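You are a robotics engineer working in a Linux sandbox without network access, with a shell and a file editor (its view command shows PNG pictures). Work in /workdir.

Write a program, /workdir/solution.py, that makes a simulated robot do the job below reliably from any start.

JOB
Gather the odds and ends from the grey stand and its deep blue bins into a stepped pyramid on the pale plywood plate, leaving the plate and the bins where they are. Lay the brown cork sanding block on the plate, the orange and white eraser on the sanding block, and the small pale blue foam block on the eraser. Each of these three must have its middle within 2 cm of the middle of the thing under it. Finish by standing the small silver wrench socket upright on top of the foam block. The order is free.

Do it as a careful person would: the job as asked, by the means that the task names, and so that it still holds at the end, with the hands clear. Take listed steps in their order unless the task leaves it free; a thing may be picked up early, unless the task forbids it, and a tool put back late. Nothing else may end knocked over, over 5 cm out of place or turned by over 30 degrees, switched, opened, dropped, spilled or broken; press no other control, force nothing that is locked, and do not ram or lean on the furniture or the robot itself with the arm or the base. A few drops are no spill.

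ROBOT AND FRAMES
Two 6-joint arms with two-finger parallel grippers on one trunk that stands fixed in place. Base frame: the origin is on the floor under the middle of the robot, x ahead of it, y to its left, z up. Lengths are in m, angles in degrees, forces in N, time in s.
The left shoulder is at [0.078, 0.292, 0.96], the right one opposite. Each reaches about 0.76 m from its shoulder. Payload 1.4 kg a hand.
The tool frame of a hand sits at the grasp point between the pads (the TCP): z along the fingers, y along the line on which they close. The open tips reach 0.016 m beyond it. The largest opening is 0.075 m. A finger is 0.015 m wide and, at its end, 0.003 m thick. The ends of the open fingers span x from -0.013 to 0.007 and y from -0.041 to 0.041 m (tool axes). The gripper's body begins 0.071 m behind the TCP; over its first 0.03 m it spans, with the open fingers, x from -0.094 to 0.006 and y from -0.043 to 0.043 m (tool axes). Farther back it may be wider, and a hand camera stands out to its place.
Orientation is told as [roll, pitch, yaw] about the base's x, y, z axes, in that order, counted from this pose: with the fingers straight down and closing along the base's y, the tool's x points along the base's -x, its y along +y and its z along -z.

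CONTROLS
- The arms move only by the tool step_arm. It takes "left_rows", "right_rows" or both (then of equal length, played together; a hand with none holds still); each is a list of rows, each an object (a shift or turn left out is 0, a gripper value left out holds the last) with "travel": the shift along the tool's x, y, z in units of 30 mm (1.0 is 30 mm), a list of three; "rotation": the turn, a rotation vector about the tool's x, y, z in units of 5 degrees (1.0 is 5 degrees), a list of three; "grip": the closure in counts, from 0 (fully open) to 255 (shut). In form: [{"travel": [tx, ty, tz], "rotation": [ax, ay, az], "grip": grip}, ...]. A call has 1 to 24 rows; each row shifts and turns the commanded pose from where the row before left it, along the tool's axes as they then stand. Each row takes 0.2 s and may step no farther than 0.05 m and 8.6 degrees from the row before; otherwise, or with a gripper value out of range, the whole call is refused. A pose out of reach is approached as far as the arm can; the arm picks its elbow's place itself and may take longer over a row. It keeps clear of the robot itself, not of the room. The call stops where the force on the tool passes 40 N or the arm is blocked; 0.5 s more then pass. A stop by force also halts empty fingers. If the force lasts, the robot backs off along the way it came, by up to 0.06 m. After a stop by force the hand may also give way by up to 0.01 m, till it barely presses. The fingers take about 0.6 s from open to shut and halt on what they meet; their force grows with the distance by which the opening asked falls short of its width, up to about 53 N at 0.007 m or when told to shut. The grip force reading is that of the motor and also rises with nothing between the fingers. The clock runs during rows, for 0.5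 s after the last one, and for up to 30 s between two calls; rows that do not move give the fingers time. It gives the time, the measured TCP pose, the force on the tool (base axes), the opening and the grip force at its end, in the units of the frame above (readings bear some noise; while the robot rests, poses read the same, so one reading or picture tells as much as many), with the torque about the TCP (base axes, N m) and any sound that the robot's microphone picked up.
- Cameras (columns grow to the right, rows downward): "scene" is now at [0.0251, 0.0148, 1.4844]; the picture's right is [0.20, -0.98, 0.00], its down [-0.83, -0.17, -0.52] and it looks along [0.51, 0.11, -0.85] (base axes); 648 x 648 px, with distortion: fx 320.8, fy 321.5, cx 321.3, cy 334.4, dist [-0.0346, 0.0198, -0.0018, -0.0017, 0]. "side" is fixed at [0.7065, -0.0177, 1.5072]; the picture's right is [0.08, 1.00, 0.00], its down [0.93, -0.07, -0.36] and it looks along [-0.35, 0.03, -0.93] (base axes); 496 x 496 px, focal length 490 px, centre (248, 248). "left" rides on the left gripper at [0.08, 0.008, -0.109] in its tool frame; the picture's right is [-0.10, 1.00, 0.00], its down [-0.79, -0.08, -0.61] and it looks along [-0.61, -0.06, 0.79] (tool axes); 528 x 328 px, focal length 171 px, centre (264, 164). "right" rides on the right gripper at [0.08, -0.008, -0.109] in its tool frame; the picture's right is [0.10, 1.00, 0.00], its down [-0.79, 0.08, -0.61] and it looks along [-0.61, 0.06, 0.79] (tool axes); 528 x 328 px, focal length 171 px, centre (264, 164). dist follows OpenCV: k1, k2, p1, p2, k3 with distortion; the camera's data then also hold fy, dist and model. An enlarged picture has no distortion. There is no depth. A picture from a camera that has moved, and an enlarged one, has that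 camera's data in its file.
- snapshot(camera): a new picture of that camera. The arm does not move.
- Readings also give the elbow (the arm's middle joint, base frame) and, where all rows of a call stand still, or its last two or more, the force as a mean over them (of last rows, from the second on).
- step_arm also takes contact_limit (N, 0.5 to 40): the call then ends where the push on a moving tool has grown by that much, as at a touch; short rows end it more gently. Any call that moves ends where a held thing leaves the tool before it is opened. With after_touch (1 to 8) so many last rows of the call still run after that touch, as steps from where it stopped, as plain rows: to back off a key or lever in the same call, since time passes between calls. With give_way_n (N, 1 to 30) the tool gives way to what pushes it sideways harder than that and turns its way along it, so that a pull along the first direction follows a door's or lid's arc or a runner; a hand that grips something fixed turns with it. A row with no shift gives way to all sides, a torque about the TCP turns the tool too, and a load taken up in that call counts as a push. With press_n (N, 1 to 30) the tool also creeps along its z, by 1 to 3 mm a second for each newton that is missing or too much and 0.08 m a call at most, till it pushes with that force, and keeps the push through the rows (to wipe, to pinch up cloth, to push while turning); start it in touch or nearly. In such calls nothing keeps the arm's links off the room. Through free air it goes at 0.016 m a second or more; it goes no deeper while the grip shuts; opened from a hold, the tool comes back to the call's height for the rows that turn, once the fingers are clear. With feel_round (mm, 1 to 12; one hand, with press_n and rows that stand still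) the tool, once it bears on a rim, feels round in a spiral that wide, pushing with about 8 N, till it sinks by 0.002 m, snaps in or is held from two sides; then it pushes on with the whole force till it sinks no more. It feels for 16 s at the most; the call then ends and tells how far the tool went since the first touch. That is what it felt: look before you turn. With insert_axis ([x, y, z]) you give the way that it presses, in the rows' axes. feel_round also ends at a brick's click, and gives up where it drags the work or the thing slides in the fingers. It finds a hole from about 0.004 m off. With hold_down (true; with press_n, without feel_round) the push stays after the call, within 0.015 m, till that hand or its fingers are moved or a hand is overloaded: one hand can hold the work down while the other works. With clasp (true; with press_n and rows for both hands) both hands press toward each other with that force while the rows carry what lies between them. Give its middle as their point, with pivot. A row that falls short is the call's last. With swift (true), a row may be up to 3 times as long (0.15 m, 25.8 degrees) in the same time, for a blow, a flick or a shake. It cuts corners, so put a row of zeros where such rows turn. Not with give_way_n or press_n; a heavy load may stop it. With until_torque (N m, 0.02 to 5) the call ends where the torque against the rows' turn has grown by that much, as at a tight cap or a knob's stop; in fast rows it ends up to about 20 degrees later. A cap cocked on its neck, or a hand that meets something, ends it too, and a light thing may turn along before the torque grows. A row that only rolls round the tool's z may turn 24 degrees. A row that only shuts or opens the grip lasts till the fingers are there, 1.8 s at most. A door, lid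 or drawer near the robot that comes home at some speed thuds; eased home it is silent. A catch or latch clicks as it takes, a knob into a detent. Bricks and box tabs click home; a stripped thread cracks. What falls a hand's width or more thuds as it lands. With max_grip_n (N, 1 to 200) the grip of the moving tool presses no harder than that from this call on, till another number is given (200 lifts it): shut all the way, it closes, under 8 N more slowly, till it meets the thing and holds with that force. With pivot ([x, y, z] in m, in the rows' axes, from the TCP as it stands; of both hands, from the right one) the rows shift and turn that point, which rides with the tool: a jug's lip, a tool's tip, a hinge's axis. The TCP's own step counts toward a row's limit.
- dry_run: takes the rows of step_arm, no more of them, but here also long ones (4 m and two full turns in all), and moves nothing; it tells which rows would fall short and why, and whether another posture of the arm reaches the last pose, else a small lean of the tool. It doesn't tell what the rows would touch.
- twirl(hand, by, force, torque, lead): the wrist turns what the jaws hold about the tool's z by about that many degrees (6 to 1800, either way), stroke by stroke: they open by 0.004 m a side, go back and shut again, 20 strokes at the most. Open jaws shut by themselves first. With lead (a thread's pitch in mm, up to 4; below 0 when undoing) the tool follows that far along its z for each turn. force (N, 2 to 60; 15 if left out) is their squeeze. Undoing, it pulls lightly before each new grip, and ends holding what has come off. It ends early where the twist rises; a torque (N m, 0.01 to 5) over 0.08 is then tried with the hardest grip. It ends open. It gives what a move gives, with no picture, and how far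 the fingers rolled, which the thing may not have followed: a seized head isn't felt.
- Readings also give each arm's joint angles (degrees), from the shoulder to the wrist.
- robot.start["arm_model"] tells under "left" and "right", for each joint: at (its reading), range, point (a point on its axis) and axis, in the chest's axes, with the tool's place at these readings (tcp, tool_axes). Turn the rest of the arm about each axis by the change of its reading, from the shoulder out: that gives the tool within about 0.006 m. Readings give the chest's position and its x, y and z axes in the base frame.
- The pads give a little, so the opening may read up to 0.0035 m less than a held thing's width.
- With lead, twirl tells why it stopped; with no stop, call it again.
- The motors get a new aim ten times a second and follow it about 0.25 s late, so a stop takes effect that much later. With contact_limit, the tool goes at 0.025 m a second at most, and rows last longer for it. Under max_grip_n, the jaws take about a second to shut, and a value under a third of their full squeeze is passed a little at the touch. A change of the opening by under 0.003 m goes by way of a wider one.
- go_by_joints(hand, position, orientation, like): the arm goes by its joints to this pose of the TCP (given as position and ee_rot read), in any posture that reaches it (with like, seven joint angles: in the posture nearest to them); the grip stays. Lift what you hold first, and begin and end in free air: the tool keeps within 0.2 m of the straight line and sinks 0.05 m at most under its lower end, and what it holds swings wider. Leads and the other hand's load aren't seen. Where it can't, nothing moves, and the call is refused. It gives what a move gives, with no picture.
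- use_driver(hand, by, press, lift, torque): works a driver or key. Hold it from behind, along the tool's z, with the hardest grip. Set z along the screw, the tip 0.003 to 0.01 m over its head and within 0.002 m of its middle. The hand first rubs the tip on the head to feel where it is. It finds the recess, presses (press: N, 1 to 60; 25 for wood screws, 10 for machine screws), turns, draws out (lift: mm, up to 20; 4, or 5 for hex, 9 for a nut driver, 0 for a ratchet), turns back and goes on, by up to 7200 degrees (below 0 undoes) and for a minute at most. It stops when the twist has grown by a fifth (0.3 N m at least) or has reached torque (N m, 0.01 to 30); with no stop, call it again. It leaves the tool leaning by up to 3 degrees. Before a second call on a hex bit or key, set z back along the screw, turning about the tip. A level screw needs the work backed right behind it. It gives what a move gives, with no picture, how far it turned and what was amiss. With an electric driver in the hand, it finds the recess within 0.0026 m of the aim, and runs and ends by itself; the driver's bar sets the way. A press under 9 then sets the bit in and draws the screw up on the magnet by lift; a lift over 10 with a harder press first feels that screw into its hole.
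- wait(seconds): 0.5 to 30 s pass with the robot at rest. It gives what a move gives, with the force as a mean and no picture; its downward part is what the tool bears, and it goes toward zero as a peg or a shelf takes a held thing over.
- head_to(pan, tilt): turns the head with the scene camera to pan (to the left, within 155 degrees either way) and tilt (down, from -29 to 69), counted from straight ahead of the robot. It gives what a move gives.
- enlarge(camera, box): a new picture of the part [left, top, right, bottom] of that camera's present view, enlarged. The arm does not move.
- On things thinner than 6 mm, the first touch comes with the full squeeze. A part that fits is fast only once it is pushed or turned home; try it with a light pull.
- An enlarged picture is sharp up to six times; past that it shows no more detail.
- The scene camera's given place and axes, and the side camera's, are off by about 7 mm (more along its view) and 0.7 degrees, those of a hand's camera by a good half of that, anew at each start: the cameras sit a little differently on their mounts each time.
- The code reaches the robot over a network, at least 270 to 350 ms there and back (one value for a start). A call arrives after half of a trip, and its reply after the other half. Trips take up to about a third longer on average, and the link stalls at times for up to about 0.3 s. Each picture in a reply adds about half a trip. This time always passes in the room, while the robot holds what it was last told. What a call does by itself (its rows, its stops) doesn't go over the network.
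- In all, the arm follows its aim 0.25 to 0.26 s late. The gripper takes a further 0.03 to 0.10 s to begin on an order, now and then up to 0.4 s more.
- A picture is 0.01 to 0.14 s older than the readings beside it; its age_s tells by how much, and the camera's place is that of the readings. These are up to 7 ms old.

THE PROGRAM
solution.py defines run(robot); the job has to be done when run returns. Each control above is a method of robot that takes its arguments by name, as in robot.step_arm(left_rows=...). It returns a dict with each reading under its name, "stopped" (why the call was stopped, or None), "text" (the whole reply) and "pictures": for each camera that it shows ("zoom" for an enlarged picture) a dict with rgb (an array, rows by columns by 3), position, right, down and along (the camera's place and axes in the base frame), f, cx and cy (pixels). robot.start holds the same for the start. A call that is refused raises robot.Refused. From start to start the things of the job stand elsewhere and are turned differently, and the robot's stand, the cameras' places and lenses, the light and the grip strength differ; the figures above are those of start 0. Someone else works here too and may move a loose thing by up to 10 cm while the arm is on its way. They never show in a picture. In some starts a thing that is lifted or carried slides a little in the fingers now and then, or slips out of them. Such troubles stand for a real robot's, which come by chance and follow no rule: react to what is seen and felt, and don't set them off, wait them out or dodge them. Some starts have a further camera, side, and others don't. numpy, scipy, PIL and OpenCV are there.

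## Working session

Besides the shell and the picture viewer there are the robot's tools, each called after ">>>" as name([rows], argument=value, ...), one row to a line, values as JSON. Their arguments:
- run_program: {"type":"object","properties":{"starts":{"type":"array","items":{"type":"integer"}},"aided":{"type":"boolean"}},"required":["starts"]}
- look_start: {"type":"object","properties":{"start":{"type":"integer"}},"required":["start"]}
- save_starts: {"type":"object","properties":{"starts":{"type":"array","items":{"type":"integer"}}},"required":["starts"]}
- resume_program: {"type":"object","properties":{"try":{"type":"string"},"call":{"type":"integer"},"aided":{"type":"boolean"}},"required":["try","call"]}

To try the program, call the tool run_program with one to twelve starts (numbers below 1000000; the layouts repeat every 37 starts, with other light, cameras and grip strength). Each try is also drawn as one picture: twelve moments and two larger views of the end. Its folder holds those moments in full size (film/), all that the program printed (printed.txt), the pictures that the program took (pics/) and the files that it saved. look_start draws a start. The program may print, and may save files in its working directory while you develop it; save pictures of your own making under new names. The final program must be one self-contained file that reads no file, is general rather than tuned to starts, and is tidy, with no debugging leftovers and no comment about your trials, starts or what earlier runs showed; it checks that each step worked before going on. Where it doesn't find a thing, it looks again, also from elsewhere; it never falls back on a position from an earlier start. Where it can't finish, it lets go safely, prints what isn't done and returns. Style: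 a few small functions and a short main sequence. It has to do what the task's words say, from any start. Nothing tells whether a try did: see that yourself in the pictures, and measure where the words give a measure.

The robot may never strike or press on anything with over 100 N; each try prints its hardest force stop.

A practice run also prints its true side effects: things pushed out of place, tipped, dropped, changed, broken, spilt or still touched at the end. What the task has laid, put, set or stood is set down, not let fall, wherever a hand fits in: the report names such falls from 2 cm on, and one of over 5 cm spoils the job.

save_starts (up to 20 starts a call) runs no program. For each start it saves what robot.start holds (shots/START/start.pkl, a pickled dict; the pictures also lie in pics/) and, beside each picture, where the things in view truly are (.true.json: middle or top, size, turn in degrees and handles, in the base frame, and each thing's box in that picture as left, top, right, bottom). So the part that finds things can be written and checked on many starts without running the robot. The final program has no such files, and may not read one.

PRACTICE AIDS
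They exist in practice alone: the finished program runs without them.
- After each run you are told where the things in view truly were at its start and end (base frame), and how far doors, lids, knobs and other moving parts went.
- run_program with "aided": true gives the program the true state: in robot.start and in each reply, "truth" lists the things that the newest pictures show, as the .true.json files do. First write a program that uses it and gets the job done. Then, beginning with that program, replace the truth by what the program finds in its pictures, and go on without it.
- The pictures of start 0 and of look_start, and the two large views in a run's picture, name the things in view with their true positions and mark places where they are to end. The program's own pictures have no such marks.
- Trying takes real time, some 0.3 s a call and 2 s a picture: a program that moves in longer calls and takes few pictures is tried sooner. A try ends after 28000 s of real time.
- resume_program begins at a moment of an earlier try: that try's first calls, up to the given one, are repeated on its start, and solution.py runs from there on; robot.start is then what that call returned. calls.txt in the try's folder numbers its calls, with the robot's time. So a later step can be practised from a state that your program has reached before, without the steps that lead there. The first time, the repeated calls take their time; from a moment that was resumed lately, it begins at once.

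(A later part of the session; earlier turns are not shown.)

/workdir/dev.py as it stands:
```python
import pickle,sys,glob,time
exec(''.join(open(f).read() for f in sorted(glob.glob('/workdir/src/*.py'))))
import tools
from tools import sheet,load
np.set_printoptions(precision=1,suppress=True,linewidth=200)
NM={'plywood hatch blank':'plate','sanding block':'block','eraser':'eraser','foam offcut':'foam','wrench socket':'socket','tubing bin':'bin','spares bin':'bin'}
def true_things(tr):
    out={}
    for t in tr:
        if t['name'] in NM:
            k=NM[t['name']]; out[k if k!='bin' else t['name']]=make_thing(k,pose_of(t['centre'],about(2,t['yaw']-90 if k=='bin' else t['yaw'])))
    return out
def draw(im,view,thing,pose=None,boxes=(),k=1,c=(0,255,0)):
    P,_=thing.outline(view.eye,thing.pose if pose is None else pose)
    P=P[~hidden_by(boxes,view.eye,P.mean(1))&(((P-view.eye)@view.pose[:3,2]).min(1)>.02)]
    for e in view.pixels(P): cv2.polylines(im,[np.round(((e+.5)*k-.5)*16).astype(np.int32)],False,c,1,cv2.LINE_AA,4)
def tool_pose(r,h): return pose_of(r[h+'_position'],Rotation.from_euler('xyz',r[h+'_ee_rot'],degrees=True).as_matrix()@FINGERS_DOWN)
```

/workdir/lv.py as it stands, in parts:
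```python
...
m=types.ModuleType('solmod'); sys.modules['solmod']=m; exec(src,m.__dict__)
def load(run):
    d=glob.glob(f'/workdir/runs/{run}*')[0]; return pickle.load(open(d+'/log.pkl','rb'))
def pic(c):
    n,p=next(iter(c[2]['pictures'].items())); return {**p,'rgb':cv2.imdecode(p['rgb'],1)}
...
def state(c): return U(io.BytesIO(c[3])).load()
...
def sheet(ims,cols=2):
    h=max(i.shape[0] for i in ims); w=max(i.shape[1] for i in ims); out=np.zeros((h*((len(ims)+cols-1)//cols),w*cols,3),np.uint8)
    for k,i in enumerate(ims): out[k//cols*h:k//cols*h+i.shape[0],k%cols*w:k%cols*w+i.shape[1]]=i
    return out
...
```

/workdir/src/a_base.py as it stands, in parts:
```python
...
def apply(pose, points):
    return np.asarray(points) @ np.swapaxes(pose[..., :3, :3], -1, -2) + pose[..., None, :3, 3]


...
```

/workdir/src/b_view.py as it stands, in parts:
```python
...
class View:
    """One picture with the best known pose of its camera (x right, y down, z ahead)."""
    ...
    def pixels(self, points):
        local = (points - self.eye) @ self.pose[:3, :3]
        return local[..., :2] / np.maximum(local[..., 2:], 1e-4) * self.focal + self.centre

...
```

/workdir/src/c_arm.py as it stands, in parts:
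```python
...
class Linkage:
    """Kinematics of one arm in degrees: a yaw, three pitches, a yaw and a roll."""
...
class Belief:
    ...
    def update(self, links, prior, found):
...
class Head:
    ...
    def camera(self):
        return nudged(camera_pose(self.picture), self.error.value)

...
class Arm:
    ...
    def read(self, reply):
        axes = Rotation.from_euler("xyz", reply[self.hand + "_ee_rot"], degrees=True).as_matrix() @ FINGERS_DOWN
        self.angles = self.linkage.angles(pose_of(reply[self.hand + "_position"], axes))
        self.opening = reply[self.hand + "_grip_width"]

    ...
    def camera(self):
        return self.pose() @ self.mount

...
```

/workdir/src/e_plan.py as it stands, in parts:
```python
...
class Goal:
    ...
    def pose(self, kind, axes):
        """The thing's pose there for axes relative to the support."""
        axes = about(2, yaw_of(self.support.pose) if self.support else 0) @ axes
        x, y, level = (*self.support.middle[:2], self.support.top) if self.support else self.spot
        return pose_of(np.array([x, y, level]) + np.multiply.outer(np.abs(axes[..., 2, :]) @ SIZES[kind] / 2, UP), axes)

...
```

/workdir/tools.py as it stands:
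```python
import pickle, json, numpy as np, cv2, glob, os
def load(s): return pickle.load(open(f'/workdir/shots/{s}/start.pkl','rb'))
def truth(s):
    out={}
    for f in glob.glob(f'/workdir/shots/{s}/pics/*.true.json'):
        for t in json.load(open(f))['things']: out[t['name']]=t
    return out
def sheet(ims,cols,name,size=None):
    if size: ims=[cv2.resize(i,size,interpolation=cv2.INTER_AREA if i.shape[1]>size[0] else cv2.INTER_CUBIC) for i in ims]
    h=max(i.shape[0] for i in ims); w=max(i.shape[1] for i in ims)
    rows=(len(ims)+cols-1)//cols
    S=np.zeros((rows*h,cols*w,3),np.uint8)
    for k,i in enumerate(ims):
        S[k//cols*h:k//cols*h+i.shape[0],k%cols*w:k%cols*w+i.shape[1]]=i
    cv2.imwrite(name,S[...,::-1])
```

```bash
cd /workdir && cat runs/009_start0/trace.txt | cut -c1-220 | tail -75
```

```text
[ 42  76.4]   look l z0.724 jump [-0.2  0.4 -1.7]  era:1.00/0.62/1
[ 42  76.4]  plan 3.4 w75 y-89 p0 r-0 [-0.  -3.4 13.2]
[ 43  79.6]     move l 42 miss [ 0.1 -0.   0.6]
[ 44  79.6]   look l z0.684 jump [0.6 0.7 0.3]  era:1.00/0.81/0
[ 45  82.0]     move l 40 miss [-0.2  0.3  0.8]
[ 46  82.0]   look l z0.644 jump [ 0.4 -0.4  0.5]  era:1.00/0.81/1
[ 47  84.1]     move l 20 miss [ 1.7 -0.6 -0.1]
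[ 48  84.1]   look l z0.623 jump [-0.4 -0.2  0.8]  era:1.00/0.81/1
[ 49  86.8]     grip 0.0000 -> 0.0612 [ 4.9  3.7 -0.2]
[ 50  89.1]     move l 80 miss [ 0.1  1.1 -1.2]
[ 50  89.1] PLACE eraser
[ 51  93.0]     move l 235 miss [-2.8 -0.4 -0.5]
[ 52  93.0]   look l z0.663 jump [-3.8 -2.6  3.3] held [-0.4 -0.4] -1.8 era:1.00/0.61/1 blo:0.99/0.69/2 pla:1.00/0.66/2 soc:0.50/0.50/1
[ 53  95.3]     move l 4 miss [-0.5  1.4 -3.4]
[ 54  95.3]   look l z0.660 jump [-0.9 -1.4  0.6] held [-0.1  0.1] -1.0 era:1.00/0.60/0 blo:0.99/0.67/1 pla:0.99/0.66/0 soc:0.46/0.52/2
[ 55  97.3]     move l 3 miss [ 0.3 -0.8  0.2]
[ 56  98.9]     move l 31 miss [ 1.5 -1.4  1.5]
[ 57  98.9]   look l z0.630 jump [0.1 0.2 0.8] held [-0.  0.] -0.1 era:1.00/0.63/0 blo:1.00/0.67/0 pla:0.98/0.66/0 soc:0.62/0.49/1
[ 58 101.0]     move l 2 miss [-2.8  3.4 -2.9]
[ 59 102.4]     move l 5 miss [-0.2  1.7 -0.6]
[ 60 103.7]     move l 2 miss [ 0.4 -1.3  0.7]
[ 61 104.9]     move l 2 miss [ 1.8 -0.4  2.1]
[ 62 107.1]     move l 14 miss [ 1.2 -4.2  3.7]
[ 63 108.6]     grip 0.0750 -> 0.0753 [7.  4.2 0.4]
[ 64 110.6]     move l 50 miss [ 0.4 -0.8  0.4]
[ 65 110.6]   look l z0.669 jump [-0.8 -0.1  0.4]  era:1.00/0.70/0 blo:1.00/0.68/1 pla:0.99/0.66/0 soc:0.41/0.55/1
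[ 65 110.6] PICK eraser right 0.1 y-45 p4 r0 to block
[ 66 117.0]     move l 562 miss [-0.8 -0.8  4.2]
[ 67 118.4]     grip 0.0520 -> 0.0518 
[ 68 122.8]     move r 465 miss [ 1.2 -1.3 -0.8]
[ 69 122.8]   look r z0.678 jump [ 0.5 -1.6 -2.1]  era:1.00/0.68/0 soc:0.48/0.52/0 blo:0.98/0.69/0 pla:1.00/0.64/0 bin:0.86/0.55/2
[ 69 122.8]  plan 0.1 w52 y-45 p4 r0 [ 4.2  0.  13.5]
[ 70 125.2]     move r 41 miss [ 0.3 -0.1 -0.2]
[ 71 125.2]   look r z0.639 jump [ 1.3 -0.6  0.1]  era:1.00/0.66/1 soc:0.59/0.46/1 pla:1.00/0.62/0 bin:0.86/0.54/1
[ 72 127.5]     move r 19 miss [ 0.7 -1.7  0.5]
[ 73 127.5]   look r z0.620 jump [ 0.4  0.3 -0.2]  era:1.00/0.67/0 soc:0.76/0.41/0 pla:1.00/0.53/0
[ 74 131.0]     grip 0.0000 -> 0.0212 [ 8.   2.4 -1.3]
[ 75 133.3]     move r 40 miss [-0.5 -2.2 -2.9]
[ 75 133.3] PLACE eraser
[ 76 135.9]     move r 136 miss [ 0.5 -1.1  0.9]
[ 77 135.9]   look r z0.708 jump [ 2.  -1.3  0.9] held [2.3 1.9] -0.2 era:1.00/0.66/4 blo:0.99/0.56/1 pla:1.00/0.66/1 bin:0.81/0.54/1
[ 78 137.8]     move r 3 miss [-1.8  0.6 -0.8]
[ 79 139.4]     move r 32 miss [ 1.4 -0.1  0.9]
[ 80 139.4]   look r z0.675 jump [ 0.5  0.5 -0.4] held [0.1 0.6] 0.0 era:0.98/0.68/0 blo:0.99/0.57/1 pla:0.99/0.66/1 bin:0.83/0.57/1
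[ 81 141.7]     move r 13 miss [-0.9  0.3  2.1]
[ 82 143.2]     grip 0.0511 -> 0.0512 [ 9.4  6.1 -0.8]
[ 83 145.2]     move r 50 miss [-2.1 -0.2 -3.1]
[ 84 145.2]   look r z0.711 jump [-1.  -0.   0.7]  era:0.89/0.71/0 blo:0.99/0.58/1 pla:1.00/0.66/1 bin:0.81/0.57/1
[ 84 145.2] PLACED eraser believed [-1.6 -0.8 21. ] true [-1. -1. 21.]
[ 84 145.2] PICK foam left 4.1 y93 p-28 r0 to eraser
[ 85 150.5]     move r 446 miss [ 2.3 -0.8  5.4]
[ 86 151.9]     grip 0.0650 -> 0.0650 
[ 87 156.4]     move l 418 miss [-0.1  1.9 -1.3]
[ 88 156.4]   look l z0.769 jump [-1.  -2.3  1.1]  foa:1.00/0.76/1 bin:0.77/0.75/1 bin:0.99/0.67/1
[ 88 156.4]  plan 4.1 w65 y92 p-28 r0 [-0.   1.2 15.3]
[ 89 159.4]     move l 78 miss [ 0.7 -0.3  1. ]
[ 90 159.4]   look l z0.691 jump [ 0.4 -0.1 -0.4]  foa:0.99/0.75/0
[ 91 161.8]    TRUTH moved foam [42. 45.  0.] tilt 0
[ 91 161.8]     move l 35 miss [-1.6 -0.8 -1. ]
[ 92 161.8]   look l z0.656 jump [ 0.  -0.1 -0.5]  foa:0.00/0.00/0 foa:0.00/0.00/0 foa:0.78/0.44/2 foa:0.79/0.51/0 foa:0.78/0.31/4 foa:0.79/0.36/0 foa:0.85/0.43/10 foa:0.78/0.60/2 foa:0.83/0.61/0
[ 92 161.8] TROUBLE the foam is not where it was
[ 93 164.9]     move l 90 miss [-2.1 -0.1 -5.1]
[ 93 164.9] TROUBLE no hand can take the foam where it belongs
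[ 93 164.9] TROUBLE no hand can take the foam where it belongs
[ 93 164.9] TROUBLE no hand can take the foam where it belongs
[ 93 164.9] TROUBLE no hand can take the foam where it belongs
[ 93 164.9] TROUBLE no hand can take the foam where it belongs
[ 93 164.9] TROUBLE no hand can take the foam where it belongs
[ 93 164.9] TROUBLE no hand can take the foam where it belongs
[ 93 164.9] TROUBLE no hand can take the foam where it belongs
[ 93 164.9] TROUBLE no hand can take the foam where it belongs
[ 93 164.9] TROUBLE no hand can take the foam where it belongs
[ 93 164.9] TROUBLE no hand can take the foam where it belongs
[ 93 164.9] TROUBLE no hand can take the foam where it belongs
[ 93 164.9] END
```

```bash
cd /workdir && python lv.py 009_start3 30 32 36 38 41 69 && cp /tmp/lv.png /tmp/a.png && python lv.py 009_start0 88 90 92 && cp /tmp/lv.png /tmp/b.png; sed -n 1,48p runs/009_start0/trace.txt | cut -c1-200
```

```text
ok [30, 32, 36, 38, 41, 69]
ok [88, 90, 92]
[  1   2.9]     move l 241 miss [-0.5 -0.6  4. ]
[  2   5.8]     move r 243 miss [-1.1 -1.4  3.2]
[  3   5.8]   head True bin:0.74/0.64/4 [381.5 148.1 662.5] 
[  3   5.8]   head True bin:0.87/0.73/1 [549.5 147.8 662.5] 
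[  3   5.8]   head True pla:0.97/0.67/3 [ 500.9 -130.1  606. ] [-9.1 -3.1  0. ]
[  3   5.8]   head True blo:0.99/0.69/0 [664.3 -68.5 615. ] [-7.7 -0.5 -0. ]
[  4   5.8]   head True era:0.99/0.68/0 [374.8 148.7 610. ] [-12.2  -2.3   0. ]
[  5   5.8]   head True foa:0.96/0.68/0 [546.3 130.2 615. ] [-10.7  -0.8  -0. ]
[  6   5.8]   head False soc:1.39/0.38/7 [763.1 209.2 614. ] [408.1 350.2   0. ]
[  7   5.8]   head True soc:1.05/0.53/0 [ 348.  -146.6  614. ] [-7.  -5.6 -0. ]
[  7   5.8] PICK block right 1.5 y0 p44 r0 to plate
[  8  17.9]     move r 556 miss [-4.2  1.  -5.2]
[  9  17.9]   look r z0.678 jump [ 11.6  -0.4 -10.2]  blo:0.94/0.67/11 bin:0.88/0.53/2
[ 10  19.9]     move r 17 miss [0.2 0.8 0.4]
[ 11  19.9]   look r z0.683 jump [ 2.3 -1.3  0.5]  blo:0.99/0.70/7 bin:0.61/0.57/0
[ 12  21.9]     move r 9 miss [ -4.3  -4.4 -10.2]
[ 13  21.9]   look r z0.673 jump [-0.4  1.5  0.4]  blo:1.00/0.67/2 bin:0.71/0.64/1
[ 13  21.9]  plan 1.9 w75 y0 p48 r-0 [-27.5  -0.    8. ]
[ 14  24.1]     move r 7 miss [0.6 0.6 6. ]
[ 15  25.4]     move r 6 miss [ 1.5  0.7 -0.1]
[ 16  26.8]     move r 18 miss [-0.6  0.3 -1.8]
[ 17  26.8]   look r z0.653 jump [ 0.7  0.9 -0.4]  blo:0.97/0.67/1 bin:0.66/0.58/0
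[ 18  29.3]     move r 30 miss [-3.7 -1.2 -2.6]
[ 19  29.3]   look r z0.620 jump [ 1.5  2.4 -0.3]  blo:0.79/0.61/3 pla:0.78/0.55/1
[ 20  31.1]     move r 6 miss [-1.9 -1.1 -1.8]
[ 21  33.1]     grip 0.0000 -> 0.0611 [10.3  6.  -0.7]
[ 22  35.0]     move r 30 miss [-1.7  0.2 -4.7]
[ 22  35.0] PLACE block
[ 23  37.5]     move r 175 miss [ 1.3  1.5 -0.1]
[ 24  37.5]   look r z0.678 jump [-3.8 -2.  -0. ] held [-0.7  0.5] 0.2 blo:0.98/0.72/0 pla:1.00/0.61/1 bin:0.61/0.50/0
[ 25  39.5]     move r 9 miss [-1.1 -0.2 -0.8]
[ 26  39.5]   look r z0.677 jump [-0.   0.2 -0.1] held [-0.3  0.5] -0.1 blo:0.97/0.72/0 pla:0.96/0.59/0 bin:0.48/0.48/0
[ 27  42.0]     move r 34 miss [-1.2 -0.4 -1.1]
[ 28  42.0]   look r z0.642 jump [ 0.3  0.  -0. ] held [-0.2  0.3] -0.1 blo:0.98/0.71/0 pla:0.99/0.57/1 bin:0.49/0.49/0
[ 29  43.8]     move r 1 miss [1.4 1.  0.7]
[ 30  45.1]     move r 2 miss [0.1 0.5 0.1]
[ 31  46.9]     move r 11 miss [ 0.9 -0.2  1.1]
[ 32  48.4]     grip 0.0750 -> 0.0750 [11.4  3.5  0.4]
[ 33  50.4]     move r 50 miss [1.7 0.6 1.4]
[ 34  50.4]   look r z0.685 jump [-4.  -0.6 -1. ]  blo:0.97/0.69/1 bin:0.71/0.53/0
[ 34  50.4] PLACED block believed [-2.8 -0.2 21.2] true [-1.  0. 21.]
[ 34  50.4] PICK eraser left 3.6 y91 p-12 r3 to [394.7 -75.9 600. ]
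[ 35  60.9]     move r 461 miss [-2.  -0.5  2.7]
[ 36  65.2]     move l 345 miss [-3.1  1.2 -3.5]
[ 37  65.2]   look l z0.772 jump [-5.  -5.8  1.3]  era:1.00/0.82/2 foa:1.00/0.75/0 bin:0.71/0.76/2 bin:0.92/0.65/1
[ 39  73.8]     move l 47 miss [-1.8  0.8 -0.4]
[ 40  73.8]   look l z0.723 jump [ 0.3  1.3 -1.6]  era:1.00/0.76/1
[ 41  76.4]     move l 3 miss [ 0.1 -0.1 -0.2]
```

View /tmp/a.png

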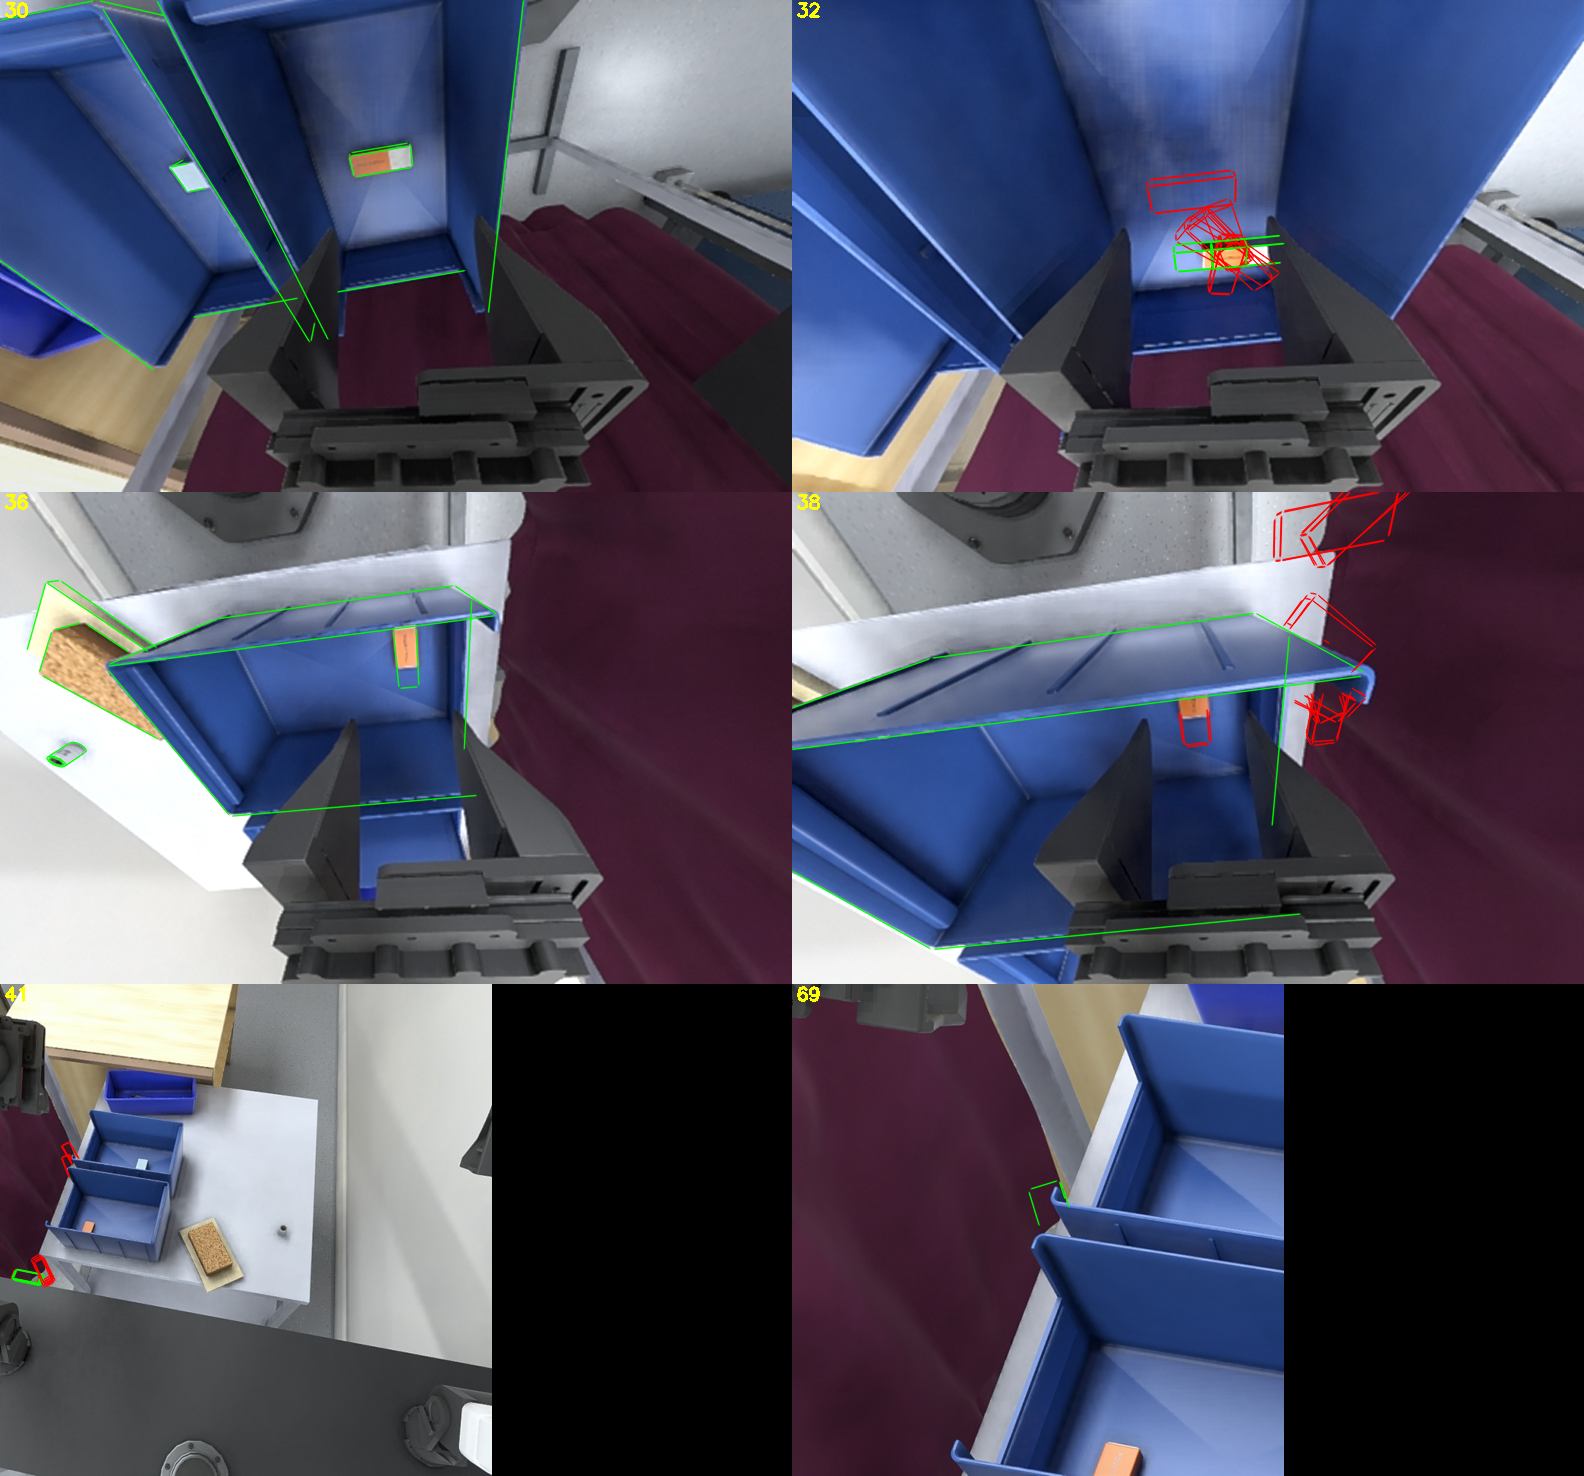

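View /tmp/b.png

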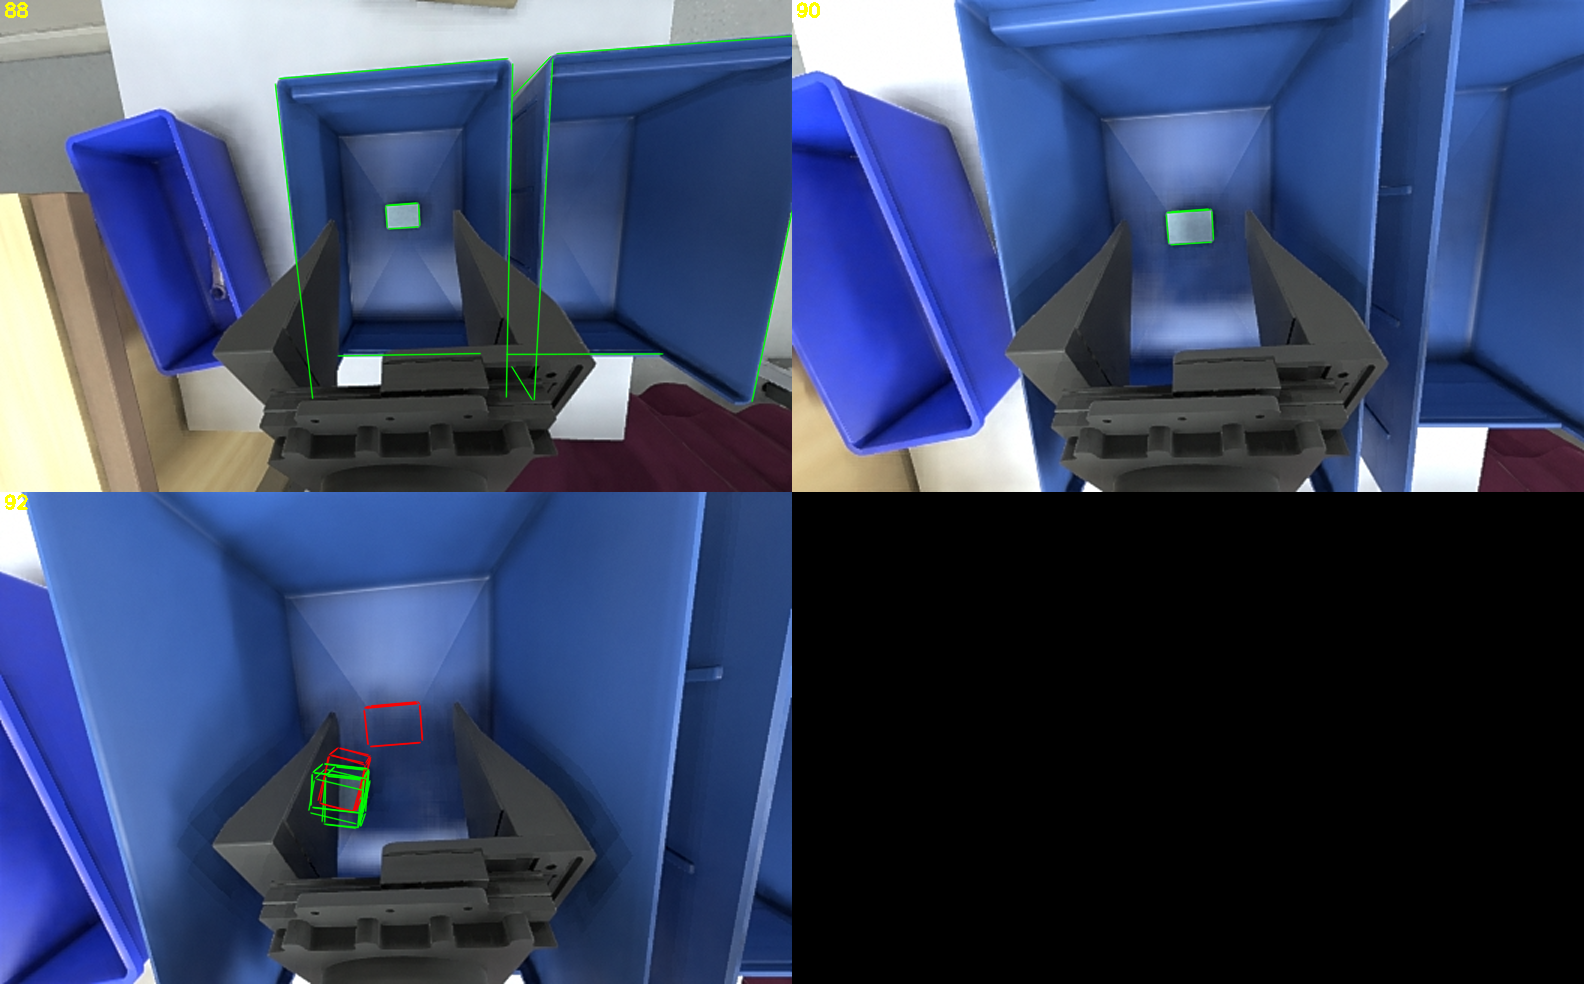

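```bash
cd /workdir && cat > t13.py <<'E'
from lv import *
g=m.__dict__; globals().update({k:v for k,v in g.items() if not k.startswith('__') and k not in('load','sheet')})
ims=[]
for run,n,h in (('009_start0',88,0),('009_start0',90,0),('009_start3',30,0),('009_start3',36,0)):
    calls,fits=load(run)
    nxt=next(k for k in range(n+1,len(calls)) if calls[k][3]); c=state(calls[nxt]); c0=state(calls[n])
    arm=c.arms[h]; arm.angles=c0.arms[h].angles
    p=pic(calls[n]); v=View(p,arm.camera()); k=1.9
    im=cv2.resize(p['rgb'][...,::-1],None,fx=k,fy=k,interpolation=cv2.INTER_CUBIC)
    for b in c.bins:
        for z,col in((-0.0585,(0,255,255)),(0.0625,(0,255,0))):
            P=apply(b.pose,[(-.109,-.072,z),(-.109,.072,z),(.1135,.072,z),(.1135,-.072,z)])
            for a,e in zip(P,np.roll(P,1,0)):
                L=np.linspace(a,e,30); L=L[(L-v.eye)@v.pose[:3,2]>.02]
                for q in v.pixels(L): 
                    if abs(q).max()<3000: cv2.circle(im,tuple(int(x) for x in (q+.5)*k),1,col,-1)
    ims.append(im)
cv2.imwrite('/tmp/a.png',sheet(ims,2)); print('ok')
# colours
for run,n,px in (('009_start3',30,[(245,108),(268,105),(450,250)]),('009_start3',36,[(270,100),(450,150)]),('009_start3',38,[(268,143),(450,150)]),('009_start3',32,[(295,170),(300,240)])):
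    p=pic(load(run)[0][n]); 
    for x,y in px:
        r=p['rgb'][y-1:y+2,x-1:x+2].reshape(-1,3).mean(0); l=np.log(r+1); print(n,r.round(),(l[0]-l[1]).round(2),(l[2]-l[1]).round(2))
E
python t13.py; python - <<'E'
import sys; sys.path.insert(0,'/workdir')
exec(open('/workdir/dev.py').read())
s=pickle.load(open('/workdir/shots/0/start.pkl','rb'))
for h in('left','right'): print(Linkage(s,h).limits.T, Linkage(s,h).links*1000)
E
cat /workdir/t11.py
```

```text
ok
30 [179. 117.  87.] 0.43 -0.29
30 [190. 191. 191.] -0.01 0.0
30 [46. 21. 34.] 0.74 0.44
36 [220. 148. 112.] 0.4 -0.28
36 [62. 27. 47.] 0.82 0.54
38 [188. 109.  66.] 0.54 -0.5
38 [48. 20. 36.] 0.83 0.53
32 [249. 168.  99.] 0.39 -0.52
32 [64. 27. 48.] 0.84 0.55
[[-173.  -178.     7.   -74.2  -88.  -118. ]
 [ 148.    28.   161.2  101.8   88.   118. ]] [  0.   20.  264.  252.2  74.    0. ]
[[-148.  -178.     7.   -74.2  -88.  -118. ]
 [ 173.    28.   161.2  101.8   88.   118. ]] [  0.   20.  264.  252.3  74.    0. ]
from dev import *
class Fake:
    def __init__(s,st): s.start=st
def desc(P):
    f=-P[:3,0]; yaw=np.degrees(np.arctan2(-P[0,1],P[1,1])); R=about(2,-yaw)@P[:3,:3]
    return f'y{yaw:.0f} p{np.degrees(np.arctan2(R[0,2],-R[2,2])):.0f} r{np.degrees(np.arcsin(P[2,1])):.0f}'
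def mk(s):
    cell=Cell(Fake(load(s)))
    for k,t in true_things(tools.truth(s).values()).items(): cell.enter(t,RESTING)
    return cell
if __name__=='__main__':
  for s in map(int,sys.argv[1:]):
    cell=mk(s); out=[]; t0=time.time()
    for below,k in zip(STACK,STACK[1:]):
        t=cell.things[k]; g=Goal(cell.things[below]); p=plan_transfer(cell,t,g,cell.arms)
        if p is None: out.append(f'{k} NONE'); t.pose=g.pose(k,np.eye(3)); continue
        out.append(f'{k[0]}:{p.arm.hand[0]} {p.cost:.1f} w{p.opening*1000:.0f} {desc(t.pose@p.grasp)} s{length((p.grasp@[0,0,.01,1])[:2])*1000:.0f}')
        t.pose=g.pose(k,np.eye(3))
    print(s,' | '.join(out),round(time.time()-t0),flush=True)
```

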